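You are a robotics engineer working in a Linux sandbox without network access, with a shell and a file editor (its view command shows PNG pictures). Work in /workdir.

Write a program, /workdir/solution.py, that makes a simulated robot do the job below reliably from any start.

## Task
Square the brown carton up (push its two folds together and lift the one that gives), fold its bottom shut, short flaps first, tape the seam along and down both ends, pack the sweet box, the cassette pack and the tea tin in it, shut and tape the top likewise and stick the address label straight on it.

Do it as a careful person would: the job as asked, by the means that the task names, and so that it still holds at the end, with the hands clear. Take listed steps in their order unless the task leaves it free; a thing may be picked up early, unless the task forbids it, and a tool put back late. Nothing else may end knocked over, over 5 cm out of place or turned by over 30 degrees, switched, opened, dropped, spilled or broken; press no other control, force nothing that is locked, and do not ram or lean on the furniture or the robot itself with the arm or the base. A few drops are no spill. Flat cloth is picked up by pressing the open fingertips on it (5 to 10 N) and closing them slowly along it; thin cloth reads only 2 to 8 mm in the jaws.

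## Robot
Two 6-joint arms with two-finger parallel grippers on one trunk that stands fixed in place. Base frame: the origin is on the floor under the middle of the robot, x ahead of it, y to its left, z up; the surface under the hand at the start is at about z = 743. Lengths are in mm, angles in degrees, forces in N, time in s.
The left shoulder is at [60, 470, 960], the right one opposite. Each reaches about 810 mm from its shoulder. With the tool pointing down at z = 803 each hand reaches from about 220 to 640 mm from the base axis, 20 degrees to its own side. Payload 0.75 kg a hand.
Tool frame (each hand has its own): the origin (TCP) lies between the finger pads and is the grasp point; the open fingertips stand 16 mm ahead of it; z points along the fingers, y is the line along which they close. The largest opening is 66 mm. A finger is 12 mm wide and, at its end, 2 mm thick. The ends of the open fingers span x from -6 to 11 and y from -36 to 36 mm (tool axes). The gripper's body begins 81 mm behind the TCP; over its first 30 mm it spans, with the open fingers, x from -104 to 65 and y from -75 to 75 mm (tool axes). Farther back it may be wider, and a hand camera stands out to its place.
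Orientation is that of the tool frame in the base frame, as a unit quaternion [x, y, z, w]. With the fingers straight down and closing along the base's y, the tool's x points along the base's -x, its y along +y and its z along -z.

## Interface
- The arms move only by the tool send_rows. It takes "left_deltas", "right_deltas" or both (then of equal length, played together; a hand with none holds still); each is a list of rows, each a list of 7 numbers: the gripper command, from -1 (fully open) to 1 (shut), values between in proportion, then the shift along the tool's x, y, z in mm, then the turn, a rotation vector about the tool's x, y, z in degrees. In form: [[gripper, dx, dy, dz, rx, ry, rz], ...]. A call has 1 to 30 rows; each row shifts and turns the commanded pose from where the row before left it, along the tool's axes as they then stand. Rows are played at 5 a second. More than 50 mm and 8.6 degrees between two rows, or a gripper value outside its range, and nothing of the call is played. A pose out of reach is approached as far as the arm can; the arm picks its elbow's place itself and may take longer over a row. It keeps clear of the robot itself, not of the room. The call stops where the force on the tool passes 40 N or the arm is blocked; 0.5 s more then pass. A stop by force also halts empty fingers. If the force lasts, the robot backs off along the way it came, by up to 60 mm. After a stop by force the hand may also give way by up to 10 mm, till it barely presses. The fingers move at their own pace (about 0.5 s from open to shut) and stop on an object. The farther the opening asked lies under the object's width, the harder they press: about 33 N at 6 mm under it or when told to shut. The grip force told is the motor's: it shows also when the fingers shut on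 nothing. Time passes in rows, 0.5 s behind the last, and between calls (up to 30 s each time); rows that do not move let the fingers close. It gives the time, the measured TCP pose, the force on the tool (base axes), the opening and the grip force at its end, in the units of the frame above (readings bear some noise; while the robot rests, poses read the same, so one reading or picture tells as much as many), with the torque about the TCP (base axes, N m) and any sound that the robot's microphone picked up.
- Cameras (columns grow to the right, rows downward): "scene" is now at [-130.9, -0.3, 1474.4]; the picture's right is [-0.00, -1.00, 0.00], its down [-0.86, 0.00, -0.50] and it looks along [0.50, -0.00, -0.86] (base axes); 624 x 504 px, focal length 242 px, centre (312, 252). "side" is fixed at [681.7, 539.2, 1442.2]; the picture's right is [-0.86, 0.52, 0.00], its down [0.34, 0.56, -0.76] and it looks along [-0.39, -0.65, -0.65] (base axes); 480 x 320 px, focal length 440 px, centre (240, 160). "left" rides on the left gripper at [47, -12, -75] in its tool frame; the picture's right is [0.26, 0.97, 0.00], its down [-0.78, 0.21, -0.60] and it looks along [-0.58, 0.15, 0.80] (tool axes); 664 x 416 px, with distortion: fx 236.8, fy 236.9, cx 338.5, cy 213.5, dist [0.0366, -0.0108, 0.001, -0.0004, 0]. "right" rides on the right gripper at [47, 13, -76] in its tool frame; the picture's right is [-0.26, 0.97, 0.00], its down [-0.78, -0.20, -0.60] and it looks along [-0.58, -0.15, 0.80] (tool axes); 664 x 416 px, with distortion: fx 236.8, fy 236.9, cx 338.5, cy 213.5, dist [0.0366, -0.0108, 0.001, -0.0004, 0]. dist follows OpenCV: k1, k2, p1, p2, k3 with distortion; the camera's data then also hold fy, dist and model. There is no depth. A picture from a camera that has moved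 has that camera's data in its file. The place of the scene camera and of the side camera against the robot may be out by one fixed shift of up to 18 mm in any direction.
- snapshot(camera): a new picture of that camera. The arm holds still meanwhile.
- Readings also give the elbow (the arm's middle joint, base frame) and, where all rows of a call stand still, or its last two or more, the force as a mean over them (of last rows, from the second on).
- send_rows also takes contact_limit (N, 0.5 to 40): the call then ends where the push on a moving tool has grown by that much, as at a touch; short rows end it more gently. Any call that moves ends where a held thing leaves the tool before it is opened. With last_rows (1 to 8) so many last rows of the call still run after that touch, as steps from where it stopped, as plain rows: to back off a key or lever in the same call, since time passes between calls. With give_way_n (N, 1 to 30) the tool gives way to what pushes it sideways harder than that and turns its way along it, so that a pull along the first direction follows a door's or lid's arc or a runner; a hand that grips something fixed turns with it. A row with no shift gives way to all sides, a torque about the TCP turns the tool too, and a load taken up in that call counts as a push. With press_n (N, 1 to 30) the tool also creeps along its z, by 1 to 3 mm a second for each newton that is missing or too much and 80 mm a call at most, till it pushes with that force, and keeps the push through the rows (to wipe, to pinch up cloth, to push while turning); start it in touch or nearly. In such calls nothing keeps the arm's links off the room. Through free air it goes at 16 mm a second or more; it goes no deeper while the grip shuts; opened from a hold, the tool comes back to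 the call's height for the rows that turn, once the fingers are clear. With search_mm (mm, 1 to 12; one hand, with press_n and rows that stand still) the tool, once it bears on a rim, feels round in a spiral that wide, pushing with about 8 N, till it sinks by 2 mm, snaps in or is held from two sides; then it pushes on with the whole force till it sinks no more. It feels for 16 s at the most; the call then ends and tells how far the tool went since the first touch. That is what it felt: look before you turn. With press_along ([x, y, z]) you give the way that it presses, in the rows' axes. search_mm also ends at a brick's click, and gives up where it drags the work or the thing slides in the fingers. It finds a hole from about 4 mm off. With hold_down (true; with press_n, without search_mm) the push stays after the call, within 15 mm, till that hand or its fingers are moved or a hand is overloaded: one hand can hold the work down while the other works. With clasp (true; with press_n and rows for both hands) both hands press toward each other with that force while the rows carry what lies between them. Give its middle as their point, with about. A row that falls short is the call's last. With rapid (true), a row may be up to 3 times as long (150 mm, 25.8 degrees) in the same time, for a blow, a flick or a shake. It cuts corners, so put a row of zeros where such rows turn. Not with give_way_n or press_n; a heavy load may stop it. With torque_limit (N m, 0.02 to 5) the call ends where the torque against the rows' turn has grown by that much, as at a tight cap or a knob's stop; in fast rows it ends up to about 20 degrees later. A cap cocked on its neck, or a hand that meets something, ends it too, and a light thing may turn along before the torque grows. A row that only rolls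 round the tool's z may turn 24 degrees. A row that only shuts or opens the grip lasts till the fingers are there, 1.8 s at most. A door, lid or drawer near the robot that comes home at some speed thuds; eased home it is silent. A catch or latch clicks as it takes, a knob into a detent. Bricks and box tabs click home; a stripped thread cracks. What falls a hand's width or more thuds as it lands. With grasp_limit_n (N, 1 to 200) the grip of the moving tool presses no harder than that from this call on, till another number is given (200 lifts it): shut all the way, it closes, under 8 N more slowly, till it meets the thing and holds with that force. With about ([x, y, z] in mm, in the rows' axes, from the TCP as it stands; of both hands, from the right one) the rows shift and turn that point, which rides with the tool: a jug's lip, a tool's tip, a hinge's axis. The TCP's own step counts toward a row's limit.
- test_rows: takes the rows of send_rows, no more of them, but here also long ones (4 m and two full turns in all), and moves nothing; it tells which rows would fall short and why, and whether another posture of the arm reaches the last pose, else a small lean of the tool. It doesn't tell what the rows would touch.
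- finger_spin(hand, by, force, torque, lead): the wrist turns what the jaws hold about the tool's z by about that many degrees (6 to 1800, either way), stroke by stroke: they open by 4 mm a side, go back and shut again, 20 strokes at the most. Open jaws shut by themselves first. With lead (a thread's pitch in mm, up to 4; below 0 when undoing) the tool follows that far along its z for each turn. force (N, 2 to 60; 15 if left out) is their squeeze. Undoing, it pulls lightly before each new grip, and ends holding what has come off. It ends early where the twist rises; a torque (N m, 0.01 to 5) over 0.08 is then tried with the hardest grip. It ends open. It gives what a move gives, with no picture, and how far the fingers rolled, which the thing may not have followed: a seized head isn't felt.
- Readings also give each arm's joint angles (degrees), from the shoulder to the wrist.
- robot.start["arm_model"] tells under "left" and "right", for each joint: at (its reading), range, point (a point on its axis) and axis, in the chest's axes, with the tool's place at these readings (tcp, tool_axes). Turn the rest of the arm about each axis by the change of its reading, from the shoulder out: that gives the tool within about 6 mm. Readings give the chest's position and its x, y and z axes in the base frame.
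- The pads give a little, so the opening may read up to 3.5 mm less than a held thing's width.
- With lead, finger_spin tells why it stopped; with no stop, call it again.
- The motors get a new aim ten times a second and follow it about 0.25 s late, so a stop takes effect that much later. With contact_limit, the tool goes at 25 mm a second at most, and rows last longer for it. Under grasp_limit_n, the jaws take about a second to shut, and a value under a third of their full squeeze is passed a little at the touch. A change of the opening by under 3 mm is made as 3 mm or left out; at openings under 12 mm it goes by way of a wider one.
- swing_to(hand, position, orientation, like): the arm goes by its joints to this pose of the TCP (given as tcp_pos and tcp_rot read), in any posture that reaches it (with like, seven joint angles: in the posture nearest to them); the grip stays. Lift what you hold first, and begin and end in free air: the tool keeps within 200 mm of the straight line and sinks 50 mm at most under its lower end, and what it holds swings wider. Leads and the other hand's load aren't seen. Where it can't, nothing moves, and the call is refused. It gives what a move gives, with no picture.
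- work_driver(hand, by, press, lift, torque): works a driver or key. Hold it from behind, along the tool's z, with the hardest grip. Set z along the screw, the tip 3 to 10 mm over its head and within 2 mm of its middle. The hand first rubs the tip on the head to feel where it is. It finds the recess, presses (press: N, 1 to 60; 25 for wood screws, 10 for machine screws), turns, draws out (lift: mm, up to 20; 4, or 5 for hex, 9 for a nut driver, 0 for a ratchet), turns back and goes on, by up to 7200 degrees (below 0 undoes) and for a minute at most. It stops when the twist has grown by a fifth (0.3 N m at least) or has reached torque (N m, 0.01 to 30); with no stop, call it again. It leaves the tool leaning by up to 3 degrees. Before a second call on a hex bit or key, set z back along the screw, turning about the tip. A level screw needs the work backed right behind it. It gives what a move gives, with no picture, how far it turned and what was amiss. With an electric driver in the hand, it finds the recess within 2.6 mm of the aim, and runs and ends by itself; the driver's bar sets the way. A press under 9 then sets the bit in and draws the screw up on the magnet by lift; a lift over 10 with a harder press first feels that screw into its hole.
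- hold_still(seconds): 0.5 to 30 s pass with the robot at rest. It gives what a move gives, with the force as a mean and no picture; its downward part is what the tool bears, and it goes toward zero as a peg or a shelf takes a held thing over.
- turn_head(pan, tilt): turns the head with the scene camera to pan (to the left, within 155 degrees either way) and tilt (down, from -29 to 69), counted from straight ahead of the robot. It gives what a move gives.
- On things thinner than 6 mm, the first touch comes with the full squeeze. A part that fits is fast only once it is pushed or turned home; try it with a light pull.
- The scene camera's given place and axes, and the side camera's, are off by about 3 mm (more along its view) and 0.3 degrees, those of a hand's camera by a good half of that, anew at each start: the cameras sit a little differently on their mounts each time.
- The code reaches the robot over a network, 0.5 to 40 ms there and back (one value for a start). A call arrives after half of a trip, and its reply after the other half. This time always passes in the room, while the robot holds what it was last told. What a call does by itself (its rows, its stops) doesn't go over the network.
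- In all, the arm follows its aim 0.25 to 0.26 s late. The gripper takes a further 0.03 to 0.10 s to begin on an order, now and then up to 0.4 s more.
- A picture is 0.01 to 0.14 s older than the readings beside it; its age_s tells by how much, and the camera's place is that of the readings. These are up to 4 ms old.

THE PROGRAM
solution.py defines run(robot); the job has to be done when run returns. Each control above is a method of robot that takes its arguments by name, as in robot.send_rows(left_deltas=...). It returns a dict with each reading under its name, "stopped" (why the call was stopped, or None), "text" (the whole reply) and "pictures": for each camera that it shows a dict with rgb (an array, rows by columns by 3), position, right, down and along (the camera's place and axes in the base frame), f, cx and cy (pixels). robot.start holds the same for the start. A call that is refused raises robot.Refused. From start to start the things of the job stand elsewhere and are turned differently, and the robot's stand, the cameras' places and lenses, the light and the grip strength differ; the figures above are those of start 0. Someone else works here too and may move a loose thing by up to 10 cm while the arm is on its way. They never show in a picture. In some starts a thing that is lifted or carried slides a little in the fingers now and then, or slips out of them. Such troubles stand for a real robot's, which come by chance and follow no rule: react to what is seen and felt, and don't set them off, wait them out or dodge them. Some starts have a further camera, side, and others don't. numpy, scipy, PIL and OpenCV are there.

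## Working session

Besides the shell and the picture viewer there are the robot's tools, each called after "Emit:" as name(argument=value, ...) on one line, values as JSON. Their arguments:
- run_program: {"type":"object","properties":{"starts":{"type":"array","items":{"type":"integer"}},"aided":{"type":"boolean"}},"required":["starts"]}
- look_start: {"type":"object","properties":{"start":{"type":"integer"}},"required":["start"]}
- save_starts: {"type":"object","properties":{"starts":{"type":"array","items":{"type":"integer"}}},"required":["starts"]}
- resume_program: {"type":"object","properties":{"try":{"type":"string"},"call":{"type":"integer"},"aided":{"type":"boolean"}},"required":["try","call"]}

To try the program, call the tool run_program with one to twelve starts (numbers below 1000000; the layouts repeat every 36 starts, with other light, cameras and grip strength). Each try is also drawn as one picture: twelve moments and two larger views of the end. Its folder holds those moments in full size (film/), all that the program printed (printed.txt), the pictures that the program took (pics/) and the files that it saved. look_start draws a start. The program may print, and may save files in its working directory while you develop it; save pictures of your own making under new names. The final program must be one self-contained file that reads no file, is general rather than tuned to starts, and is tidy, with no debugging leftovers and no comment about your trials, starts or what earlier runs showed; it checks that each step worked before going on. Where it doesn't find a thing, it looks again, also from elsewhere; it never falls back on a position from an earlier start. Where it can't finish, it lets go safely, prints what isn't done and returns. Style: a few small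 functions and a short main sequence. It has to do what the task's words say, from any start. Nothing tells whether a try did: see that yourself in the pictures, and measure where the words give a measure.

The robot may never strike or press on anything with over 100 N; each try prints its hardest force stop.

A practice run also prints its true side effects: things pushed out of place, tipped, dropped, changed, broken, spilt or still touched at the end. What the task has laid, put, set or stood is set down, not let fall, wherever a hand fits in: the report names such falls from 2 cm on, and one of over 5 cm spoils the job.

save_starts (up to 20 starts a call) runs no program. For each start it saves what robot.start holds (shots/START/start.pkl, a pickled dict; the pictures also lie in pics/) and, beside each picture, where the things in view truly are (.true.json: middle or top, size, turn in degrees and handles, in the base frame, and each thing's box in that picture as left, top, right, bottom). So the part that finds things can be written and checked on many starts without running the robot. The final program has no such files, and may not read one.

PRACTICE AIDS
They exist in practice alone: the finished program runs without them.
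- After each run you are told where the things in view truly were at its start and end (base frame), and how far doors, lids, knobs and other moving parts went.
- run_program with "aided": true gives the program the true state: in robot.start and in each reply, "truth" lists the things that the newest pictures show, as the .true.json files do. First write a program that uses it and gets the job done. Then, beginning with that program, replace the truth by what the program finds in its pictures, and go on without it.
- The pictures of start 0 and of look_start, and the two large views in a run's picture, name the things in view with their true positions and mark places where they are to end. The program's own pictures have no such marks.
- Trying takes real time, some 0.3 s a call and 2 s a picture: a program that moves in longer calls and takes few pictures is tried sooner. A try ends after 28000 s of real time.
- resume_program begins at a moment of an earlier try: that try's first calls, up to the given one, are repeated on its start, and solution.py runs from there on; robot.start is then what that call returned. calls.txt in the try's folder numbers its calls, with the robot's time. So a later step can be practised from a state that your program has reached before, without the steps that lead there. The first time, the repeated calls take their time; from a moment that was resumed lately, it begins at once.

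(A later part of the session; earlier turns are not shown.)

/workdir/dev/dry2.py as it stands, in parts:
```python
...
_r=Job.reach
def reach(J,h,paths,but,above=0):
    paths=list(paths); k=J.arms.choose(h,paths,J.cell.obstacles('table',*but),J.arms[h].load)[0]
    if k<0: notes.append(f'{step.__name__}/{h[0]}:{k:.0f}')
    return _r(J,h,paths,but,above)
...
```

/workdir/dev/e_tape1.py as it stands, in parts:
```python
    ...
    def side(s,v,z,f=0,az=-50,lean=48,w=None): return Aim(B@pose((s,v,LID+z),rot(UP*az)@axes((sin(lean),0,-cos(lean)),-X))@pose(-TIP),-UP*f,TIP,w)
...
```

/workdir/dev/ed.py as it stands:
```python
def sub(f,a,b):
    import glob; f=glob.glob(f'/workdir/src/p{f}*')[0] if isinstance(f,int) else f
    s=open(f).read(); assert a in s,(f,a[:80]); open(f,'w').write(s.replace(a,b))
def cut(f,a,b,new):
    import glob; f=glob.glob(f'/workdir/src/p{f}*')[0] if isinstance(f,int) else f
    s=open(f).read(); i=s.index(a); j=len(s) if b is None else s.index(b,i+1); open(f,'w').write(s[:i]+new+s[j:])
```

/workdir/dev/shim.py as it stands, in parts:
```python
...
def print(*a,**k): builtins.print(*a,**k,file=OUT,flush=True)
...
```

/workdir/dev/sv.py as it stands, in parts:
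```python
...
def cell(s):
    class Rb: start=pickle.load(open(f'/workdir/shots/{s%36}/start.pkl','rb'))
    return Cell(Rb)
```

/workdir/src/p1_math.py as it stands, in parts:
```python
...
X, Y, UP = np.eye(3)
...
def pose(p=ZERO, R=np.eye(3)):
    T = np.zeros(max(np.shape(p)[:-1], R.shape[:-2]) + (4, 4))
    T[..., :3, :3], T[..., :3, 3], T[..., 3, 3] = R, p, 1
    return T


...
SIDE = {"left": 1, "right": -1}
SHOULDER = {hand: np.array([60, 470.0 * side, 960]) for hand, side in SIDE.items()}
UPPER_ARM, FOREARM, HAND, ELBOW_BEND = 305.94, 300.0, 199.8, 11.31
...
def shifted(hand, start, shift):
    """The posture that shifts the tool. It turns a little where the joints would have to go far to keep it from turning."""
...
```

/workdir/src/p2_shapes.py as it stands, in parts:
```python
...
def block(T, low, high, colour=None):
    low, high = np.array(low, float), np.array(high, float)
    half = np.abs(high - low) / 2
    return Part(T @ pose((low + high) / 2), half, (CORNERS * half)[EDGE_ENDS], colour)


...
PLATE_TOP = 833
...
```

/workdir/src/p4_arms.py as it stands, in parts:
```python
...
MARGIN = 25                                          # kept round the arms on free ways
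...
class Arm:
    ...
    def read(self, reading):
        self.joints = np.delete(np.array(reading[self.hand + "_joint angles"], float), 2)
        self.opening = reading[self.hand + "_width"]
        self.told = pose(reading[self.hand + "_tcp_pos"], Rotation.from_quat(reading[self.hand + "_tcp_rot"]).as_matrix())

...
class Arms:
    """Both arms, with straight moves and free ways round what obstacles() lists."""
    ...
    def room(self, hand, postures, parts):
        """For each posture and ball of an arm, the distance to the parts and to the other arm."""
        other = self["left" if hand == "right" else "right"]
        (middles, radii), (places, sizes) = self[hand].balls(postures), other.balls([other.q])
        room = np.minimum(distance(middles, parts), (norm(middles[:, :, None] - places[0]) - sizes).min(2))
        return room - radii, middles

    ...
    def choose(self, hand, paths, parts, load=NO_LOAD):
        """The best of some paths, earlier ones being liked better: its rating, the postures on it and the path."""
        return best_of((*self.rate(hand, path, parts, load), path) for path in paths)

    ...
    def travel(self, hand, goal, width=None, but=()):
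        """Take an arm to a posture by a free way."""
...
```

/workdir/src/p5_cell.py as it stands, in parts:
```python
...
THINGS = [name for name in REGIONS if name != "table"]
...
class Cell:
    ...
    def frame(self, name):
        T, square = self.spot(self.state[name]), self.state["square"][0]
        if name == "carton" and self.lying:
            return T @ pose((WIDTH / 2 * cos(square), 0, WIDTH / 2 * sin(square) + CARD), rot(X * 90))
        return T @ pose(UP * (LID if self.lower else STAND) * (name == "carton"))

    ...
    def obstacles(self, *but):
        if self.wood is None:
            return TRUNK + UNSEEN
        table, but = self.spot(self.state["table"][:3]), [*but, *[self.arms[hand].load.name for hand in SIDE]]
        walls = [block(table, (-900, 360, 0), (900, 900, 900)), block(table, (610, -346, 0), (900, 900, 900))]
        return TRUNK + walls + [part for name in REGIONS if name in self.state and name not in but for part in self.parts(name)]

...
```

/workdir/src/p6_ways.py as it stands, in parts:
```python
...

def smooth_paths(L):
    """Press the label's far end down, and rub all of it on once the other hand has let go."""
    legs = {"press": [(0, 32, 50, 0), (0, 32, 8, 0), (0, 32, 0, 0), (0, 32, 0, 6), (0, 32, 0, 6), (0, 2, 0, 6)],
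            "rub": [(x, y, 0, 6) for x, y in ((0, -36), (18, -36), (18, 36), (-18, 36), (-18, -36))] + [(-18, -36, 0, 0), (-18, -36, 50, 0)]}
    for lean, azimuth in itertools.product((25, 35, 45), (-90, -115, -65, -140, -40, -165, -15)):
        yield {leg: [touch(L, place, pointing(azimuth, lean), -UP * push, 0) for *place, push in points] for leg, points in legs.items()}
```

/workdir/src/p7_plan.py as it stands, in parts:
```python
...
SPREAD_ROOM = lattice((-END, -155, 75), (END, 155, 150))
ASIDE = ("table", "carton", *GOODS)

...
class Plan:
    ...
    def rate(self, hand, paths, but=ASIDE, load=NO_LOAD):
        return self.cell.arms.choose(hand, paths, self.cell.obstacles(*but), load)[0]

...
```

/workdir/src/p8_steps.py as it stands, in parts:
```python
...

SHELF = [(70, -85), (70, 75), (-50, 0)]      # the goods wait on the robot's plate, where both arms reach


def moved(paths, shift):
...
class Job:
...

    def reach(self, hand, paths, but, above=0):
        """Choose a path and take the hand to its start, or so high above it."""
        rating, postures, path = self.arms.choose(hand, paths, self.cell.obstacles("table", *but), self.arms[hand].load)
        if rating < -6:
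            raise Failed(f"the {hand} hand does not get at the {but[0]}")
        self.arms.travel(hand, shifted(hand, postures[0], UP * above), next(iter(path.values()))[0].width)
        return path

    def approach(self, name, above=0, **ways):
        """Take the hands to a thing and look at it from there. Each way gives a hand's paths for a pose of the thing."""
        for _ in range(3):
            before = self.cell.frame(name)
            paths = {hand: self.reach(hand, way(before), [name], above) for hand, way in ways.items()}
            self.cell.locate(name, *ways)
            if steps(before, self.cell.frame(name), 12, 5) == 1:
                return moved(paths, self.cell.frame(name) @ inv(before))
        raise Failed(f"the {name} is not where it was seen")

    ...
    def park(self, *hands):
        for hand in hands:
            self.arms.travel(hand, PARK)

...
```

Emit:
resume_program(try="083_start5", call=376, aided=true)

```text
start 5: the program ran to its end; ended at 910 s after 102 calls; force stops 0; side effects: none; picture: runs/085_start5/film.png
truly, at the start (base frame, mm): brown carton middle [451.0, -71.0, 735.0], turned -57.0 degrees; sweet box middle [362.0, 150.0, 751.0], turned -19.0 degrees; brown carton inside top [411.0, -97.0, 812.0], turned -57.0 degrees; cassette pack middle [386.0, 256.0, 768.0], turned -171.0 degrees; tea tin middle [499.0, 345.0, 768.0], turned 88.0 degrees; address label middle [578.0, 166.0, 808.0], turned -72.0 degrees; brown carton left bottom flap middle [359.0, -89.0, 741.0], turned to 0.0 degrees (shut 90.0, open 0.0); brown carton front bottom flap middle [374.0, -121.0, 735.0], turned to 0.0 degrees (shut 90.0, open 0.0); brown carton left wall middle [432.0, -41.0, 741.0], turned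 to 2.0 degrees (shut 90.0, open 0.0); brown carton back bottom flap middle [456.0, -246.0, 744.0], turned to 0.0 degrees (shut 90.0, open 0.0); brown carton left top flap middle [505.0, 6.0, 741.0], turned to 0.0 degrees (shut 90.0, open 0.0); brown carton back wall middle [533.0, -196.0, 744.0], turned to 178.0 degrees (shut 90.0, open 0.0); brown carton front top flap middle [527.0, -21.0, 735.0], turned to 0.0 degrees (shut 90.0, open 0.0); brown carton back top flap middle [609.0, -146.0, 744.0], turned to 0.0 degrees (shut 90.0, open 0.0); label feeder middle [614.0, 178.0, 771.0], turned -72.0 degrees; red tape gun middle [495.0, -461.0, 762.0], turned 36.0 degrees
truly, at the end (base frame, mm): brown carton middle [437.0, -23.0, 788.0], turned -38.0 degrees; address label middle [412.0, -54.0, 844.0], turned -128.0 degrees; red tape gun middle [504.0, -470.0, 762.0], turned 34.0 degrees
truly, parts that move: brown carton left bottom flap turns from 90 (shut) to 0 (open) degrees: 0 at the start, 0 to 89.9 on the way, 89.8 at the end; brown carton front bottom flap turns from 90 (shut) to 0 (open) degrees: 0 at the start, 0 to 90.2 on the way, 90.1 at the end; brown carton left wall turns from 90 (shut) to 0 (open) degrees: 2 at the start, 2 to 89.7 on the way, 89.7 at the end; brown carton back bottom flap turns from 90 (shut) to 0 (open) degrees: 0 at the start, 0 to 90.1 on the way, 90 at the end; brown carton left top flap turns from 90 (shut) to 0 (open) degrees: 0 at the start, 0 to 109.2 on the way, 89.9 at the end; brown carton back wall turns from 90 (shut) to 0 (open) degrees: 178 at the start, 90.3 to 178 on the way, 90.3 at the end; brown carton front top flap turns from 90 (shut) to 0 (open) degrees: 0 at the start, -57.3 to 90.3 on the way, 90.3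 at the end; brown carton back top flap turns from 90 (shut) to 0 (open) degrees: 0 at the start, -66.1 to 90.3 on the way, 90.2 at the end
```

```bash
cd /workdir && ./outs
```

```text
== 085_start5
18:bend@377   o1 carto (92) (-66 1 -57 1) (404 -121 -43) 
  o2 carto (92) (-66 83 41 88) (402 -127 -43) 
19:tape@393   o3 carto (92) (-66 83 41 88) (402 -127 -43) 
 m fold 25 (1 2 2)(5 6 -8) (-10 -12 21)(-1 -1 -2) 89.7
  o4 carto (90) (90 90 40 90) (403 -124 -43) 
 m hold 33 (-4 4 18)(-1 1 -2) (-8 -10 20)(-1 -1 -2) 89.7
  o5 carto (90) (90 90 90 90) (403 -124 -43) 
  o6 tape  (498 -464 35) 
  o8 carto (90) (90 90 90 90) (403 -124 -43) 
 m near 55 (-3 3 18)(0 0 -1) (1 0 -2)(-1 2 4) rol (152 5 -59) 91 (-56 -17 21) 21.6
[56 rip, snap, rip, rip] [57 rip, rip, rip]  m up 57 (-3 3 19)(0 0 -1) (6 1 4)(-3 2 2) rol (31 8 18) 106 (-57 -17 21) 21.6
 m aside 58 (-5 4 24)(0 1 -1) (6 2 4)(-3 2 2) rol (29 6 18) 106 (-57 -17 21) 21.6
[59 rip, rip, rip, rip]  m along 60 (-4 2 24)(0 1 -1) (2 -7 -4)(-1 2 1) rol (-138 12 -6) 89 (-57 -20 21) 21.6
[61 rip]  m down 61 (-5 3 25)(1 2 -1) (-6 6 -2)(-5 3 -5) rol (-130 13 -49) 89 (-56 -19 21) 22.8
[62 snap]  m cut 63 (-5 4 26)(1 2 -1) (0 0 -8)(0 2 1) rol (-179 -2 34) 91 (-57 -19 21) 23.2
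  o10 held tape  err (0 -18 2) 8
  o11 tape  (504 -470 34) 
20:shove_gun@449   o12 tape  (504 -470 34) 
21:label@451   o13 feede (614 178 -72) 
  o14 carto (90) (90 90 90 90) (403 -124 -43) 
22:park@471 cpu 5 t 910.0
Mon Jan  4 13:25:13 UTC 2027
```

```bash
cd /workdir && ls runs/085_start5/film runs/085_start5/pics | tail -22; python3 - <<'EOF'
import cv2,glob,numpy as np
f=sorted(glob.glob('runs/085_start5/pics/*side.png'))[-1]; a=cv2.imread(f); g=sorted(glob.glob('runs/085_start5/pics/*scene.png'))[-2]; b=cv2.imread(g)
cv2.imwrite('v/a.png',np.hstack([cv2.resize(a[30:190,110:290],None,fx=3.5,fy=3.5,interpolation=cv2.INTER_CUBIC),cv2.resize(b[190:302,250:380],None,fx=5,fy=5,interpolation=cv2.INTER_CUBIC)]))
EOF
```

```text
497_scene.json
497_scene.png
498_right.json
498_right.png
500_scene.json
500_scene.png
501_right.json
501_right.png
505_scene.json
505_scene.png
506_left.json
506_left.png
512_scene.json
512_scene.png
513_left.json
513_left.png
525_scene.json
525_scene.png
526_side.json
526_side.png
528_scene.json
528_scene.png
```

View /workdir/v/a.png

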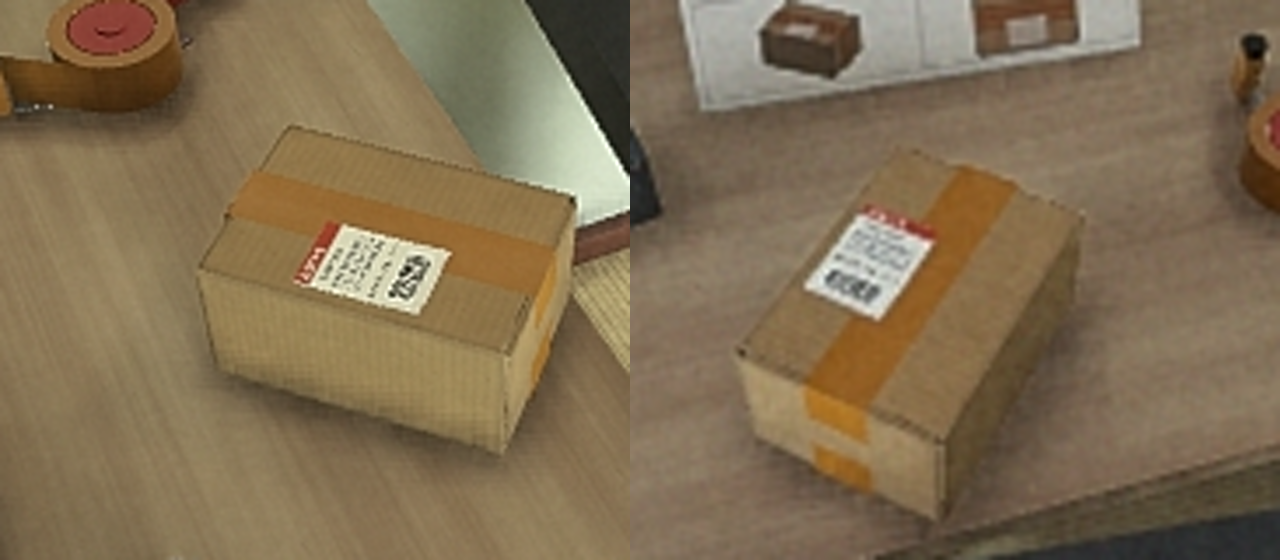

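```bash
cd /workdir; mkdir -p bak && cp -r src bak/src085; cat dall pall dev/dry2.py; time FRESH=1 timeout 560 ./dall
```

```text
#!/bin/bash
export OMP_NUM_THREADS=1; cd /workdir; (timeout 560 python3 dev/dry2.py $(seq 0 9) $(seq 11 17) > /tmp/a.txt 2>&1 &  timeout 560 python3 dev/dry2.py $(seq 18 35) > /tmp/b.txt 2>&1; wait); cat /tmp/a.txt /tmp/b.txt | tr -d "'" | cut -c1-190
#!/bin/bash
export OMP_NUM_THREADS=1; cd /workdir; (timeout 570 python3 dev/plan_test.py $(seq 0 9) $(seq 11 15) > /tmp/a.txt 2>&1 &  timeout 570 python3 dev/plan_test.py $(seq 16 35) > /tmp/b.txt 2>&1; wait); cat /tmp/a.txt /tmp/b.txt | cut -c1-190
# dry2.py layouts... : the whole job on a perfect fake robot
exec(open('/workdir/dev/sv.py').read())
import traceback,os
class Fake:
    Refused=KeyError
    def __init__(s,n): s.start=pickle.load(open(f'/workdir/shots/{n}/start.pkl','rb')); s.t=0; s.n=0; s.p=0
    def __getattr__(s,k):
        def g(**kw):
            r=dict(text='',stopped=None); s.n+=1; s.t+=.5+.2*max(len(kw.get(h+'_deltas',[])) for h in SIDE)
            for h in SIDE:
                for row in kw.get(h+'_deltas',[]): assert norm(row[1:4])<=50 and norm(row[4:])<=8.6,row
                a=J.arms[h]; P=forward(h,a.meant); r.update({h+'_joint angles':np.insert(a.meant,2,0),h+'_width':a.width,h+'_tcp_pos':P[:3,3],h+'_tcp_rot':Rotation.from_matrix(P[:3,:3]).as_quat()})
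            return r
        return g
def survey(C):
    for h in SIDE: C.arms.travel(h,PARK,66)
    S=pickle.load(open(f'/workdir/dev/st/L{s}.pkl','rb')); S.pop('size',0); C.state.update(S); C.wood=BROWN
def feel(J,h):
    a=J.arms[h]; R.p+=2
    if a.load.name=='tape gun': a.load=load_of('tape gun',GUN_HELD)
    return a.load.grip
def locate(C,n,*h,**k): R.p+=1+len(h)
Cell.survey=survey; Cell.locate=locate; Job.feel=feel; Job.mark=lambda *a:0; Job.check=lambda *a:0
_P=Plan
def Plan(C):
    p=f'/tmp/plan{s}.pkl'
    if os.environ.get('FRESH') or not os.path.exists(p): P=_P(C); P.cell=None; pickle.dump(P.__dict__,open(p,'wb'))
    P=_P.__new__(_P); P.__dict__=pickle.load(open(p,'rb')); P.cell=C; notes.append(f(max(P.log,key=lambda l:min(l[::2]))[::2])); return P
_r=Job.reach
def reach(J,h,paths,but,above=0):
    paths=list(paths); k=J.arms.choose(h,paths,J.cell.obstacles('table',*but),J.arms[h].load)[0]
    if k<0: notes.append(f'{step.__name__}/{h[0]}:{k:.0f}')
    return _r(J,h,paths,but,above)
Job.reach=reach
for s in map(int,sys.argv[1:]):
    R=Fake(s); J=Job(R); t0=time.time(); notes=[]
    try:
        for i,(what,step,*a) in enumerate(sequence(J)): step(*a)
        print(s,'ok',*notes,round(time.time()-t0),flush=True)
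    except Failed as e: print(s,'FAIL',i,step.__name__,e,*notes,[fr.name+str(fr.lineno) for fr in traceback.extract_tb(e.__traceback__) if 'p8' in fr.filename],flush=True)
0 FAIL 5 drag the right arm finds no free way (5 6 7) [drag132, approach32, reach25]
span (366) (351)
1 ok (11 5 6) 13
span (366) (351)
2 ok (11 6 6) 11
span (366) (351)
3 FAIL 13 slide the left hand does not get at the carton (11 3 -0) slide/l:-8 [slide173, approach32, reach24]
span (366) (351)
4 ok (11 5 5) 13
span (366) (351)
5 ok (11 6 5) 13
span (366) (351)
6 ok (10 6 5) 14
span (366) (351)
7 ok (10 6 6) 13
8 FAIL 5 drag the left arm finds no free way (6 6 4) [drag132, approach32, reach25]
9 FAIL 5 drag the left arm finds no free way (11 -2 -1) [drag132, approach32, reach25]
span (366) (351)
11 ok (11 4 5) 14
span (366) (351)
12 ok (8 6 6) shelve/r:-5 11
13 FAIL 5 drag the left arm finds no free way (6 6 6) [drag132, approach32, reach25]
span (366) (351)
14 ok (11 4 4) 12
span (366) (351)
15 FAIL 21 label the right hand does not get at the feeder (11 6 -4) label/r:-8 [label243, approach32, reach24]
span (366) (351)
16 ok (6 6 6) 10
17 FAIL 5 drag the left arm finds no free way (11 6 6) [drag132, approach32, reach25]
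18 FAIL 5 drag the left arm finds no free way (4 5 6) [drag132, approach32, reach25]
span (366) (351)
19 ok (11 6 6) 11
span (366) (351)
20 ok (7 6 6) 11
span (366) (351)
21 ok (11 -5 -3) square/l:-5 27
span (366) (351)
22 ok (3 6 6) 11
span (366) (351)
23 ok (11 5 4) shelve/l:-1 12
span (366) (351)
24 ok (10 6 7) 11
span (366) (351)
25 ok (3 6 6) 17
26 FAIL 5 drag the left arm finds no free way (11 6 5) [drag132, approach32, reach25]
27 FAIL 5 drag the left arm finds no free way (11 2 6) [drag132, approach32, reach25]
span (366) (351)
28 ok (11 6 6) 11
29 FAIL 5 drag the left arm finds no free way (11 6 6) [drag132, approach32, reach25]
span (366) (351)
30 ok (11 6 6) 12
span (366) (351)
31 FAIL 13 slide the left hand does not get at the carton (11 3 0) slide/l:-7 [slide173, approach32, reach24]
span (366) (351)
32 ok (11 2 6) 11
span (366) (351)
33 ok (11 6 6) 11
34 FAIL 5 drag the left arm finds no free way (11 6 4) [drag132, approach32, reach25]
35 FAIL 5 drag the left arm finds no free way (6 6 6) [drag132, approach32, reach25]
real	3m21.403s
user	6m34.138s
sys	0m0.726s
```

```bash
cd /workdir && sed -i '/print("span"/d' src/p8_steps.py && cat > /tmp/d.py <<'EOF'
import sys
src=open('/workdir/dev/dry2.py').read().replace("for s in map(int","""_ro=Arms.route
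def route(A,h,g,but):
    try: return _ro(A,h,g,but)
    except Failed: 
        rm=A.room(h,np.array([A[h].q,g]),A.obstacles())[0]; print(h,f(A[h].q),f(g),f(rm.min(1)),rm.argmin(1),f(A['right' if h=='left' else 'left'].q)); raise
Arms.route=route
for s in map(int""")
exec(src)
EOF
OMP_NUM_THREADS=1 timeout 300 python3 /tmp/d.py 0 8 13 17 26 34
```

```text
right (41 25 106 9 42 -45) (36 12 128 13 33 -54) (-40 18) [17 17] (61 52 55 3 59 -10)
0 FAIL 5 drag the right arm finds no free way (5 6 7) ['drag132', 'approach32', 'reach25']
left (108 37 60 -13 97 139) (52 54 53 8 61 -33) (11 -28) [26 10] (50 35 91 5 45 -22)
8 FAIL 5 drag the left arm finds no free way (6 6 4) ['drag132', 'approach32', 'reach25']
left (91 37 64 31 95 -121) (56 53 53 6 61 -24) (52 -51) [48 18] (46 31 94 6 46 -31)
13 FAIL 5 drag the left arm finds no free way (6 6 6) ['drag132', 'approach32', 'reach25']
left (108 37 60 -13 97 139) (51 51 58 10 60 -42) (11 -22) [26 18] (46 33 93 9 48 -51)
17 FAIL 5 drag the left arm finds no free way (11 6 6) ['drag132', 'approach32', 'reach25']
left (-10 -35 125 0 70 0) (55 55 51 4 61 -18) (102 -51) [ 0 18] (45 35 89 7 48 -39)
26 FAIL 5 drag the left arm finds no free way (11 6 5) ['drag132', 'approach32', 'reach25']
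left (-10 -35 125 0 70 0) (63 49 63 -3 59 17) (102 -22) [ 0 10] (49 26 107 12 42 -61)
34 FAIL 5 drag the left arm finds no free way (11 6 4) ['drag132', 'approach32', 'reach25']
```

```bash
cd /workdir && cat > /tmp/e.py <<'EOF'
import sys; sys.path.insert(0,'dev')
from ed import *
sub(1,'SHOULDER = {','OTHER = {"left": "right", "right": "left"}\nSHOULDER = {')
sub(4,'other = self["left" if hand == "right" else "right"]','other = self[OTHER[hand]]')
sub(8,'''    def reach(self, hand, paths, but, above=0):
        """Choose a path and take the hand to its start, or so high above it."""''','''    def reach(self, hand, paths, but, above=0, alone=False):
        """Choose a path and take the hand to its start, or so high above it. If it works alone, the other one makes way."""''')
sub(8,'''        self.arms.travel(hand, shifted(hand, postures[0]''','''        if alone and self.arms.room(hand, postures, [])[0].min() < MARGIN:
            self.park(OTHER[hand])
        self.arms.travel(hand, shifted(hand, postures[0]''')
sub(8,'''            before = self.cell.frame(name)
            paths = {hand: self.reach(hand, way(before), [name], above) for hand, way in ways.items()}
''','''            before, paths = self.cell.frame(name), {}
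            for hand, way in ways.items():
                paths[hand] = self.reach(hand, way(before), [name], above, not (paths or self.arms[OTHER[hand]].force.any()))
''')
EOF
python3 /tmp/e.py; cat > /tmp/d.py <<'EOF'
import sys
src=open('/workdir/dev/dry2.py').read().replace("    return _r(J,h,paths,but,above)","""    if k<-3: print(step.__name__,f(a[0]) if step.__name__=='slide' else '',f(J.state['carton']),{n:round(J.arms.choose(h,paths,J.cell.obstacles('table',n,*but),J.arms[h].load)[0]) for n in THINGS})
    return _r(J,h,paths,but,above)""").replace("above=0","*above").replace("but,above)","but,*above)")
exec(src)
EOF
OMP_NUM_THREADS=1 timeout 300 python3 /tmp/d.py 3 31 15 12 9 21;  sed -i 's/above=0/*above/; s/but,above)/but,*above)/' dev/dry2.py; cat dev/lay.py | head -20
```

```text
slide (360 -185 -30) (330 -180 -90 0) {'sweet box': -8, 'cassette pack': 0, 'tea tin': -8, 'tape gun': -8, 'feeder': -8, 'carton': -8, 'leaflet': -8}
3 FAIL 13 slide the left hand does not get at the carton (11 3 -0) slide/l:-8 ['slide175', 'approach35', 'reach24']
slide (360 -185 -30) (355 -130 -98 0) {'sweet box': -7, 'cassette pack': 3, 'tea tin': -7, 'tape gun': -7, 'feeder': -7, 'carton': -7, 'leaflet': -7}
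31 FAIL 13 slide the left hand does not get at the carton (11 3 0) slide/l:-7 ['slide175', 'approach35', 'reach24']
label  (385 -135 -50 0) {'sweet box': -8, 'cassette pack': -8, 'tea tin': -8, 'tape gun': -8, 'feeder': -8, 'carton': -2, 'leaflet': -8}
15 FAIL 21 label the right hand does not get at the feeder (11 6 -4) label/r:-8 ['label245', 'approach35', 'reach24']
shelve  (492 -234 -96 0) {'sweet box': -5, 'cassette pack': -5, 'tea tin': -5, 'tape gun': -5, 'feeder': 5, 'carton': -5, 'leaflet': -5}
12 ok (8 6 6) shelve/r:-5 9
9 ok (11 -2 -1) tape/l:-1 slide/l:-3 8
square  (381 -155 -83 0) {'sweet box': -5, 'cassette pack': -5, 'tea tin': -5, 'tape gun': -5, 'feeder': 6, 'carton': -5, 'leaflet': -5}
21 ok (11 -5 -3) square/l:-5 10
import json,glob
def layout(s):
    T={}
    for f in glob.glob(f'/workdir/shots/{s}/pics/*.true.json'):
        for t in json.load(open(f))['things']: T[t['name']]=t
    return T
if __name__=='__main__':
  for s in range(36):
    T=layout(s); print(s,*[f"{k}({T[n]['centre'][0]:.0f},{T[n]['centre'][1]:.0f},{T[n]['yaw']:.0f})" if n in T else k+'?' for k,n in(('C','brown carton'),('s','sweet box'),('c','cassette pack'),('t','tea tin'),('G','red tape gun'),('F','label feeder'),('L','brown carton leaflet'))])
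```

```bash
cd /workdir && cat > /tmp/e.py <<'EOF'
import sys; sys.path.insert(0,'dev')
from ed import *
sub(8,'''SHELF = [(70, -85), (70, 75), (-50, 0)]      # the goods wait on the robot's plate, where both arms reach

''','')
sub(7,'''ASIDE = (''','''SHELF = [(50, -80), (50, 75), (-50, 0)]      # the goods wait on the robot's plate, where both arms reach
SHELVED = block(pose(UP * PLATE_TOP), (-125, -105, 0), (110, 100, 70))
ASIDE = (''')
sub(7,'self.cell.obstacles(*but), load)[0]','[SHELVED, *self.cell.obstacles(*but)], load)[0]')
cut(6,'def smooth_paths(L):','    for lean, azimuth in itertools.product((25, 35, 45)','''def smooth_paths(L):
    """Press the label's far end down, and all of it once the other hand has let go."""
    dabs = [(x, y, *dab) for y in (-30, 0, 30) for x in (-16, 16) for dab in ((8, 0), (0, 0), (0, 7), (0, 7), (8, 0))]
    legs = {"press": [(0, 25, 50, 0), (0, 25, 8, 0), (0, 25, 0, 0), (0, 25, 0, 7), (0, 25, 0, 7)], "dab": [(0, 25, 8, 0), *dabs, (16, 30, 50, 0)]}
''')
sub(8,'rub=8','dab=8')
EOF
python3 /tmp/e.py; ./mk TRUTH=2 MAXF=2 MARK=10,19
```

```text
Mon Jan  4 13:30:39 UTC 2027
```

Emit:
run_program(starts=[1,8,16,20,27,33], aided=true)

```text
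start 1: the program ran to its end; ended at 526 s after 284 calls; force stops 0; side effects: carton back bottom is still touched; pc gun is still touched; pc tea is still touched; pc sweet is still touched; pc tapes is still touched; picture: runs/086_start1/film.png
truly, at the start (base frame, mm): brown carton middle [377.0, -143.0, 743.0], turned -61.0 degrees; sweet box middle [377.0, 64.0, 759.0], turned -1.0 degrees; brown carton inside top [336.0, -165.0, 820.0], turned -61.0 degrees; cassette pack middle [258.0, 194.0, 776.0], turned -95.0 degrees; tea tin middle [364.0, 241.0, 776.0], turned -156.0 degrees; address label middle [569.0, 120.0, 816.0], turned -46.0 degrees; brown carton left bottom flap middle [283.0, -154.0, 750.0], turned to 0.0 degrees (shut 90.0, open 0.0); brown carton left wall middle [360.0, -112.0, 750.0], turned to 2.0 degrees (shut 90.0, open 0.0); brown carton front bottom flap middle [297.0, -187.0, 743.0], turned to 0.0 degrees (shut 90.0, open 0.0); brown carton left top flap middle [437.0, -70.0, 750.0], turned to 0.0 degrees (shut 90.0, open 0.0); brown carton front top flap middle [457.0, -99.0, 743.0], turned to 0.0 degrees (shut 90.0, open 0.0); brown carton back bottom flap middle [369.0, -318.0, 752.0], turned to 0.0 degrees (shut 90.0, open 0.0); brown carton back wall middle [449.0, -274.0, 752.0], turned to 178.0 degrees (shut 90.0, open 0.0); brown carton back top flap middle [529.0, -230.0, 752.0], turned to 0.0 degrees (shut 90.0, open 0.0); label feeder middle [596.0, 146.0, 779.0], turned -46.0 degrees
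truly, at the end (base frame, mm): brown carton middle [405.0, -147.0, 870.0], turned -51.0 degrees; sweet box middle [-49.0, -1.0, 851.0], turned 31.0 degrees; brown carton inside top [465.0, -98.0, 918.0], turned -51.0 degrees; cassette pack middle [48.0, 74.0, 868.0], turned 179.0 degrees; tea tin middle [55.0, -79.0, 868.0], turned -156.0 degrees; address label middle [569.0, 120.0, 816.0], turned -46.0 degrees; brown carton back bottom flap middle [497.0, -77.0, 923.0], turned to 90.5 degrees (shut 90.0, open 0.0); brown carton left bottom flap middle [419.0, -43.0, 916.0], turned to 95.1 degrees (shut 90.0, open 0.0); red tape gun middle [682.0, -407.0, 1008.0], turned 0.0 degrees; brown carton back wall middle [527.0, -52.0, 870.0], turned to 91.5 degrees (shut 90.0, open 0.0); brown carton front bottom flap middle [435.0, -123.0, 923.0], turned to 90.5 degrees (shut 90.0, open 0.0); brown carton left wall middle [395.0, -13.0, 870.0], turned to 88.5 degrees (shut 90.0, open 0.0); brown carton right bottom flap middle [513.0, -156.0, 916.0], turned to 95.3 degrees (shut 90.0, open 0.0); brown carton right wall middle [537.0, -186.0, 870.0], turned to 88.5 degrees (shut 90.0, open 0.0); brown carton front top flap middle [406.0, -146.0, 779.0], turned to 2.1 degrees (shut 90.0, open 0.0); brown carton right top flap middle [537.0, -186.0, 783.0], turned to -0.0 degrees (shut 90.0, open 0.0)
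truly, parts that move: brown carton left bottom flap turns from 90 (shut) to 0 (open) degrees: 0 at the start, 0 to 153.5 on the way, 95.1 at the end; brown carton left wall turns from 90 (shut) to 0 (open) degrees: 2 at the start, 2 to 135 on the way, 88.5 at the end; brown carton front bottom flap turns from 90 (shut) to 0 (open) degrees: 0 at the start, -0.1 to 90.7 on the way, 90.5 at the end; brown carton left top flap turns from 90 (shut) to 0 (open) degrees: 0 at the start, 0 to 2.9 on the way, 1.3 at the end; brown carton front top flap turns from 90 (shut) to 0 (open) degrees: 0 at the start, -0.1 to 9.4 on the way, 2.1 at the end; brown carton back bottom flap turns from 90 (shut) to 0 (open) degrees: 0 at the start, -0.8 to 90.6 on the way, 90.5 at the end; brown carton back wall turns from 90 (shut) to 0 (open) degrees: 178 at the start, 45 to 178 on the way, 91.5 at the end; brown carton back top flap turns from 90 (shut) to 0 (open) degrees: 0 at the start, -6.5 to 1.9 on the way, 0.4 at the end

start 8: the program ran to its end; ended at 355 s after 239 calls; force stops 0; side effects: pc tea is still touched; pc sweet is still touched; pc tapes is still touched; picture: runs/086_start8/film.png
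truly, at the start (base frame, mm): brown carton middle [382.0, -237.0, 733.0], turned -111.0 degrees; sweet box middle [455.0, 0.0, 749.0], turned -62.0 degrees; brown carton inside top [338.0, -220.0, 810.0], turned -111.0 degrees; cassette pack middle [407.0, 166.0, 766.0], turned -173.0 degrees; tea tin middle [517.0, 172.0, 766.0], turned 15.0 degrees; address label middle [610.0, -29.0, 806.0], turned -79.0 degrees; brown carton left wall middle [395.0, -205.0, 739.0], turned to 2.0 degrees (shut 90.0, open 0.0); brown carton left bottom flap middle [313.0, -173.0, 739.0], turned to 0.0 degrees (shut 90.0, open 0.0); brown carton front bottom flap middle [297.0, -204.0, 733.0], turned to 0.0 degrees (shut 90.0, open 0.0); brown carton left top flap middle [476.0, -236.0, 739.0], turned to 0.0 degrees (shut 90.0, open 0.0); brown carton front top flap middle [467.0, -270.0, 733.0], turned to 0.0 degrees (shut 90.0, open 0.0); brown carton back wall middle [328.0, -377.0, 742.0], turned to 178.0 degrees (shut 90.0, open 0.0); brown carton back bottom flap middle [243.0, -344.0, 742.0], turned to 0.0 degrees (shut 90.0, open 0.0); brown carton back top flap middle [413.0, -410.0, 742.0], turned to 0.0 degrees (shut 90.0, open 0.0); label feeder middle [647.0, -22.0, 769.0], turned -79.0 degrees
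truly, at the end (base frame, mm): brown carton middle [414.0, 20.0, 733.0], turned -98.0 degrees; sweet box middle [-51.0, 2.0, 851.0], turned 30.0 degrees; cassette pack middle [50.0, -77.0, 868.0], turned 180.0 degrees; tea tin middle [52.0, 77.0, 868.0], turned 16.0 degrees; address label middle [610.0, -29.0, 806.0], turned -79.0 degrees; brown carton left wall middle [419.0, 55.0, 739.0], turned to 2.0 degrees (shut 90.0, open 0.0); brown carton left top flap middle [506.0, 42.0, 739.0], turned to 0.4 degrees (shut 90.0, open 0.0); brown carton left bottom flap middle [333.0, 67.0, 739.0], turned to 0.2 degrees (shut 90.0, open 0.0); brown carton front top flap middle [505.0, 7.0, 733.0], turned to -0.0 degrees (shut 90.0, open 0.0); brown carton front bottom flap middle [324.0, 33.0, 733.0], turned to 0.0 degrees (shut 90.0, open 0.0); label feeder middle [647.0, -22.0, 769.0], turned -79.0 degrees; brown carton back wall middle [393.0, -128.0, 742.0], turned to 178.0 degrees (shut 90.0, open 0.0); brown carton back top flap middle [483.0, -141.0, 742.0], turned to 0.1 degrees (shut 90.0, open 0.0); brown carton back bottom flap middle [303.0, -116.0, 742.0], turned to 0.1 degrees (shut 90.0, open 0.0); brown carton right top flap middle [475.0, -176.0, 736.0], turned to 0.2 degrees (shut 90.0, open 0.0); red tape gun middle [421.0, -634.0, 760.0], turned -17.0 degrees
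truly, parts that move: brown carton left wall turns from 90 (shut) to 0 (open) degrees: 2 at the start, 2 to 2.1 on the way, 2 at the end; brown carton left bottom flap turns from 90 (shut) to 0 (open) degrees: 0 at the start, -0.1 to 0.2 on the way, 0.2 at the end; brown carton front bottom flap turns from 90 (shut) to 0 (open) degrees: 0 at the start, 0 to 0.4 on the way, 0 at the end; brown carton left top flap turns from 90 (shut) to 0 (open) degrees: 0 at the start, -0.1 to 0.4 on the way, 0.4 at the end; brown carton front top flap turns from 90 (shut) to 0 (open) degrees: 0 at the start, 0 to 0.5 on the way, -0 at the end; brown carton back wall turns from 90 (shut) to 0 (open) degrees: 178 at the start, 178 to 178 on the way, 178 at the end; brown carton back bottom flap turns from 90 (shut) to 0 (open) degrees: 0 at the start, 0 to 0.3 on the way, 0.1 at the end; brown carton back top flap turns from 90 (shut) to 0 (open) degrees: 0 at the start, 0 to 0.4 on the way, 0.1 at the end

start 16: the program ran to its end; ended at 364 s after 229 calls; force stops 2, the hardest at 40 N; side effects: carton is still touched; pc tea is still touched; pc sweet is still touched; pc tapes is still touched; picture: runs/086_start16/film.png
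truly, at the start (base frame, mm): brown carton middle [408.0, -167.0, 745.0], turned -87.0 degrees; sweet box middle [375.0, 65.0, 762.0], turned 169.0 degrees; brown carton inside top [361.0, -170.0, 822.0], turned -87.0 degrees; cassette pack middle [509.0, 180.0, 779.0], turned -112.0 degrees; tea tin middle [345.0, 160.0, 779.0], turned 25.0 degrees; address label middle [615.0, 27.0, 819.0], turned -95.0 degrees; brown carton left bottom flap middle [319.0, -137.0, 752.0], turned to 0.0 degrees (shut 90.0, open 0.0); brown carton front bottom flap middle [317.0, -172.0, 745.0], turned to 0.0 degrees (shut 90.0, open 0.0); brown carton left wall middle [406.0, -132.0, 752.0], turned to 2.0 degrees (shut 90.0, open 0.0); brown carton back bottom flap middle [324.0, -322.0, 755.0], turned to 0.0 degrees (shut 90.0, open 0.0); brown carton left top flap middle [494.0, -128.0, 752.0], turned to 0.0 degrees (shut 90.0, open 0.0); brown carton back wall middle [416.0, -317.0, 755.0], turned to 178.0 degrees (shut 90.0, open 0.0); label feeder middle [653.0, 23.0, 781.0], turned -95.0 degrees; brown carton front top flap middle [499.0, -163.0, 745.0], turned to 0.0 degrees (shut 90.0, open 0.0)
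truly, at the end (base frame, mm): brown carton middle [391.0, -77.0, 787.0], turned -72.0 degrees; sweet box middle [-52.0, -1.0, 851.0], turned -150.0 degrees; brown carton inside top [350.0, -104.0, 862.0], turned -72.0 degrees; cassette pack middle [48.0, -75.0, 868.0], turned 179.0 degrees; tea tin middle [50.0, 75.0, 868.0], turned 25.0 degrees; address label middle [615.0, 27.0, 819.0], turned -95.0 degrees; brown carton left wall middle [380.0, -45.0, 800.0], turned to 2.0 degrees (shut 90.0, open 0.0); brown carton left top flap middle [464.0, -18.0, 800.0], turned to 0.0 degrees (shut 90.0, open 0.0); brown carton left bottom flap middle [297.0, -72.0, 800.0], turned to 0.0 degrees (shut 90.0, open 0.0); brown carton back wall middle [436.0, -219.0, 769.0], turned to 178.0 degrees (shut 90.0, open 0.0); brown carton back bottom flap middle [350.0, -247.0, 769.0], turned to 0.1 degrees (shut 90.0, open 0.0); brown carton front top flap middle [478.0, -49.0, 787.0], turned to 0.3 degrees (shut 90.0, open 0.0); brown carton front bottom flap middle [304.0, -105.0, 787.0], turned to 0.0 degrees (shut 90.0, open 0.0); brown carton back top flap middle [523.0, -190.0, 769.0], turned to 0.1 degrees (shut 90.0, open 0.0); red tape gun middle [434.0, -519.0, 773.0], turned 0.0 degrees; brown carton leaflet middle [714.0, -341.0, 876.0], turned -94.0 degrees
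truly, parts that move: brown carton left bottom flap turns from 90 (shut) to 0 (open) degrees: 0 at the start, 0 to 0 on the way, 0 at the end; brown carton front bottom flap turns from 90 (shut) to 0 (open) degrees: 0 at the start, 0 to 0 on the way, 0 at the end; brown carton left wall turns from 90 (shut) to 0 (open) degrees: 2 at the start, 2 to 2.1 on the way, 2 at the end; brown carton back bottom flap turns from 90 (shut) to 0 (open) degrees: 0 at the start, 0 to 0.1 on the way, 0.1 at the end; brown carton left top flap turns from 90 (shut) to 0 (open) degrees: 0 at the start, 0 to 0 on the way, 0 at the end; brown carton back wall turns from 90 (shut) to 0 (open) degrees: 178 at the start, 177.9 to 178 on the way, 178 at the end; brown carton front top flap turns from 90 (shut) to 0 (open) degrees: 0 at the start, 0 to 0.3 on the way, 0.3 at the end; brown carton back top flap turns from 90 (shut) to 0 (open) degrees: 0 at the start, 0 to 0.1 on the way, 0.1 at the end

start 20: the program ran to its end; ended at 476 s after 267 calls; force stops 0; side effects: carton back bottom is still touched; carton front bottom is still touched; pc gun is still touched; pc tea is still touched; pc sweet is still touched; pc tapes is still touched; picture: runs/086_start20/film.png
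truly, at the start (base frame, mm): brown carton middle [436.0, -144.0, 747.0], turned -95.0 degrees; sweet box middle [465.0, 33.0, 763.0], turned -156.0 degrees; brown carton inside top [389.0, -139.0, 823.0], turned -95.0 degrees; cassette pack middle [362.0, 226.0, 780.0], turned -119.0 degrees; tea tin middle [586.0, 249.0, 780.0], turned 137.0 degrees; address label middle [581.0, 89.0, 820.0], turned -95.0 degrees; brown carton left bottom flap middle [352.0, -101.0, 753.0], turned to 0.0 degrees (shut 90.0, open 0.0); brown carton front bottom flap middle [345.0, -135.0, 747.0], turned to 0.0 degrees (shut 90.0, open 0.0); brown carton left wall middle [439.0, -109.0, 753.0], turned to 2.0 degrees (shut 90.0, open 0.0); brown carton back bottom flap middle [331.0, -284.0, 756.0], turned to 0.0 degrees (shut 90.0, open 0.0); brown carton back wall middle [422.0, -293.0, 756.0], turned to 178.0 degrees (shut 90.0, open 0.0); brown carton left top flap middle [526.0, -117.0, 753.0], turned to 0.0 degrees (shut 90.0, open 0.0); brown carton front top flap middle [527.0, -152.0, 747.0], turned to 0.0 degrees (shut 90.0, open 0.0); brown carton back top flap middle [513.0, -301.0, 756.0], turned to 0.0 degrees (shut 90.0, open 0.0); label feeder middle [619.0, 85.0, 782.0], turned -95.0 degrees
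truly, at the end (base frame, mm): brown carton middle [403.0, -157.0, 874.0], turned -54.0 degrees; sweet box middle [-50.0, 0.0, 851.0], turned -150.0 degrees; brown carton inside top [464.0, -111.0, 921.0], turned -54.0 degrees; cassette pack middle [54.0, -78.0, 868.0], turned 179.0 degrees; tea tin middle [57.0, 70.0, 868.0], turned -45.0 degrees; address label middle [581.0, 89.0, 820.0], turned -95.0 degrees; brown carton left bottom flap middle [420.0, -51.0, 921.0], turned to 92.3 degrees (shut 90.0, open 0.0); brown carton front bottom flap middle [433.0, -134.0, 927.0], turned to 90.4 degrees (shut 90.0, open 0.0); brown carton back bottom flap middle [495.0, -87.0, 927.0], turned to 90.5 degrees (shut 90.0, open 0.0); red tape gun middle [412.0, -532.0, 856.0], turned 2.0 degrees; brown carton left wall middle [398.0, -21.0, 874.0], turned to 90.3 degrees (shut 90.0, open 0.0); brown carton back wall middle [526.0, -65.0, 874.0], turned to 89.7 degrees (shut 90.0, open 0.0); brown carton right bottom flap middle [508.0, -170.0, 921.0], turned to 92.4 degrees (shut 90.0, open 0.0); brown carton left top flap middle [398.0, -22.0, 786.0], turned to 1.4 degrees (shut 90.0, open 0.0); brown carton front top flap middle [404.0, -156.0, 782.0], turned to 3.3 degrees (shut 90.0, open 0.0); brown carton back top flap middle [526.0, -65.0, 782.0], turned to -0.1 degrees (shut 90.0, open 0.0)
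truly, parts that move: brown carton left bottom flap turns from 90 (shut) to 0 (open) degrees: 0 at the start, 0 to 143.6 on the way, 92.3 at the end; brown carton front bottom flap turns from 90 (shut) to 0 (open) degrees: 0 at the start, 0 to 90.4 on the way, 90.4 at the end; brown carton left wall turns from 90 (shut) to 0 (open) degrees: 2 at the start, 2 to 135 on the way, 90.3 at the end; brown carton back bottom flap turns from 90 (shut) to 0 (open) degrees: 0 at the start, 0 to 90.5 on the way, 90.5 at the end; brown carton back wall turns from 90 (shut) to 0 (open) degrees: 178 at the start, 45 to 178 on the way, 89.7 at the end; brown carton left top flap turns from 90 (shut) to 0 (open) degrees: 0 at the start, 0 to 4.4 on the way, 1.4 at the end; brown carton front top flap turns from 90 (shut) to 0 (open) degrees: 0 at the start, -0.4 to 3.3 on the way, 3.3 at the end; brown carton back top flap turns from 90 (shut) to 0 (open) degrees: 0 at the start, -0.1 to 1.2 on the way, -0.1 at the end

start 27: the program ran to its end; ended at 566 s after 317 calls; force stops 0; side effects: carton back bottom is still touched; carton front bottom is still touched; pc tea is still touched; pc sweet is still touched; pc tapes is still touched; picture: runs/086_start27/film.png
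truly, at the start (base frame, mm): brown carton middle [483.0, -235.0, 741.0], turned -55.0 degrees; sweet box middle [462.0, 60.0, 757.0], turned 52.0 degrees; brown carton inside top [445.0, -262.0, 818.0], turned -55.0 degrees; cassette pack middle [313.0, 37.0, 774.0], turned 5.0 degrees; tea tin middle [427.0, 192.0, 774.0], turned 27.0 degrees; address label middle [602.0, 33.0, 814.0], turned -60.0 degrees; brown carton left bottom flap middle [391.0, -256.0, 748.0], turned to 0.0 degrees (shut 90.0, open 0.0); brown carton front bottom flap middle [408.0, -287.0, 741.0], turned to 0.0 degrees (shut 90.0, open 0.0); brown carton left wall middle [463.0, -206.0, 748.0], turned to 2.0 degrees (shut 90.0, open 0.0); brown carton left top flap middle [535.0, -156.0, 748.0], turned to 0.0 degrees (shut 90.0, open 0.0); brown carton front top flap middle [559.0, -183.0, 741.0], turned to 0.0 degrees (shut 90.0, open 0.0); brown carton back bottom flap middle [493.0, -410.0, 750.0], turned to 0.0 degrees (shut 90.0, open 0.0); brown carton back wall middle [569.0, -358.0, 750.0], turned to 178.0 degrees (shut 90.0, open 0.0); brown carton back top flap middle [644.0, -306.0, 750.0], turned to 0.0 degrees (shut 90.0, open 0.0); label feeder middle [635.0, 52.0, 777.0], turned -60.0 degrees
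truly, at the end (base frame, mm): brown carton middle [407.0, -151.0, 868.0], turned -52.0 degrees; sweet box middle [-52.0, -5.0, 851.0], turned -150.0 degrees; brown carton inside top [468.0, -104.0, 915.0], turned -52.0 degrees; cassette pack middle [52.0, -79.0, 868.0], turned 1.0 degrees; tea tin middle [49.0, 74.0, 868.0], turned 27.0 degrees; address label middle [602.0, 33.0, 814.0], turned -60.0 degrees; brown carton left bottom flap middle [423.0, -48.0, 918.0], turned to 89.7 degrees (shut 90.0, open 0.0); brown carton front bottom flap middle [437.0, -127.0, 922.0], turned to 89.0 degrees (shut 90.0, open 0.0); brown carton back bottom flap middle [501.0, -84.0, 922.0], turned to 89.6 degrees (shut 90.0, open 0.0); brown carton left wall middle [400.0, -17.0, 868.0], turned to 88.0 degrees (shut 90.0, open 0.0); brown carton back wall middle [531.0, -60.0, 868.0], turned to 92.0 degrees (shut 90.0, open 0.0); brown carton right bottom flap middle [516.0, -163.0, 916.0], turned to 92.2 degrees (shut 90.0, open 0.0); brown carton right wall middle [538.0, -194.0, 868.0], turned to 88.0 degrees (shut 90.0, open 0.0); brown carton front top flap middle [408.0, -150.0, 777.0], turned to 1.8 degrees (shut 90.0, open 0.0); brown carton right top flap middle [538.0, -193.0, 781.0], turned to 1.3 degrees (shut 90.0, open 0.0); label feeder middle [635.0, 52.0, 777.0], turned -60.0 degrees
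truly, parts that move: brown carton left bottom flap turns from 90 (shut) to 0 (open) degrees: 0 at the start, 0 to 171.3 on the way, 89.7 at the end; brown carton front bottom flap turns from 90 (shut) to 0 (open) degrees: 0 at the start, -1.4 to 90.4 on the way, 89 at the end; brown carton left wall turns from 90 (shut) to 0 (open) degrees: 2 at the start, 2 to 135 on the way, 88 at the end; brown carton left top flap turns from 90 (shut) to 0 (open) degrees: 0 at the start, 0 to 3.4 on the way, 1.4 at the end; brown carton front top flap turns from 90 (shut) to 0 (open) degrees: 0 at the start, -1 to 1.8 on the way, 1.8 at the end; brown carton back bottom flap turns from 90 (shut) to 0 (open) degrees: 0 at the start, -1.5 to 90.4 on the way, 89.6 at the end; brown carton back wall turns from 90 (shut) to 0 (open) degrees: 178 at the start, 45 to 178 on the way, 92 at the end; brown carton back top flap turns from 90 (shut) to 0 (open) degrees: 0 at the start, 0 to 2.4 on the way, 0.9 at the end

start 33: the program ran to its end; ended at 234 s after 119 calls; force stops 0; side effects: pc tea is still touched; pc tapes was dropped, not set down; cassette pack was let fall 11 cm into its place; picture: runs/086_start33/film.png
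truly, at the start (base frame, mm): brown carton middle [467.0, -90.0, 738.0], turned -58.0 degrees; sweet box middle [414.0, 139.0, 754.0], turned 3.0 degrees; brown carton inside top [427.0, -115.0, 815.0], turned -58.0 degrees; cassette pack middle [474.0, 254.0, 771.0], turned 0.0 degrees; tea tin middle [475.0, 333.0, 771.0], turned -92.0 degrees; address label middle [670.0, 167.0, 811.0], turned -103.0 degrees; brown carton left bottom flap middle [375.0, -107.0, 744.0], turned to 0.0 degrees (shut 90.0, open 0.0); brown carton front bottom flap middle [390.0, -139.0, 738.0], turned to 0.0 degrees (shut 90.0, open 0.0); brown carton left wall middle [449.0, -60.0, 744.0], turned to 2.0 degrees (shut 90.0, open 0.0); brown carton back bottom flap middle [469.0, -266.0, 747.0], turned to 0.0 degrees (shut 90.0, open 0.0); brown carton left top flap middle [523.0, -14.0, 744.0], turned to 0.0 degrees (shut 90.0, open 0.0); brown carton front top flap middle [545.0, -42.0, 738.0], turned to 0.0 degrees (shut 90.0, open 0.0); brown carton back wall middle [547.0, -217.0, 747.0], turned to 178.0 degrees (shut 90.0, open 0.0); brown carton right wall middle [565.0, -247.0, 741.0], turned to 2.0 degrees (shut 90.0, open 0.0); brown carton back top flap middle [624.0, -169.0, 747.0], turned to 0.0 degrees (shut 90.0, open 0.0); label feeder middle [707.0, 158.0, 774.0], turned -103.0 degrees
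truly, at the end (base frame, mm): sweet box middle [414.0, 139.0, 754.0], turned 3.0 degrees; brown carton inside top [427.0, -115.0, 815.0], turned -58.0 degrees; cassette pack middle [472.0, 317.0, 754.0], turned -3.0 degrees; tea tin middle [51.0, -80.0, 868.0], turned -152.0 degrees; address label middle [670.0, 167.0, 811.0], turned -103.0 degrees; label feeder middle [707.0, 158.0, 774.0], turned -103.0 degrees; brown carton left top flap middle [523.0, -14.0, 744.0], turned to 0.0 degrees (shut 90.0, open 0.0); brown carton front top flap middle [545.0, -42.0, 738.0], turned to 0.0 degrees (shut 90.0, open 0.0); brown carton left wall middle [449.0, -60.0, 744.0], turned to 2.0 degrees (shut 90.0, open 0.0); red tape gun middle [568.0, -447.0, 765.0], turned 31.0 degrees; brown carton right bottom flap middle [491.0, -294.0, 741.0], turned to -0.0 degrees (shut 90.0, open 0.0); brown carton back bottom flap middle [469.0, -266.0, 747.0], turned to 0.0 degrees (shut 90.0, open 0.0)
truly, parts that move: brown carton left bottom flap turns from 90 (shut) to 0 (open) degrees: 0 at the start, 0 to 0 on the way, 0 at the end; brown carton front bottom flap turns from 90 (shut) to 0 (open) degrees: 0 at the start, 0 to 0 on the way, 0 at the end; brown carton left wall turns from 90 (shut) to 0 (open) degrees: 2 at the start, 2 to 2 on the way, 2 at the end; brown carton back bottom flap turns from 90 (shut) to 0 (open) degrees: 0 at the start, 0 to 0 on the way, 0 at the end; brown carton left top flap turns from 90 (shut) to 0 (open) degrees: 0 at the start, 0 to 0 on the way, 0 at the end; brown carton front top flap turns from 90 (shut) to 0 (open) degrees: 0 at the start, 0 to 0 on the way, 0 at the end; brown carton back wall turns from 90 (shut) to 0 (open) degrees: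 178 at the start, 178 to 178 on the way, 178 at the end; brown carton right wall turns from 90 (shut) to 0 (open) degrees: 2 at the start, 2 to 2 on the way, 2 at the end
```

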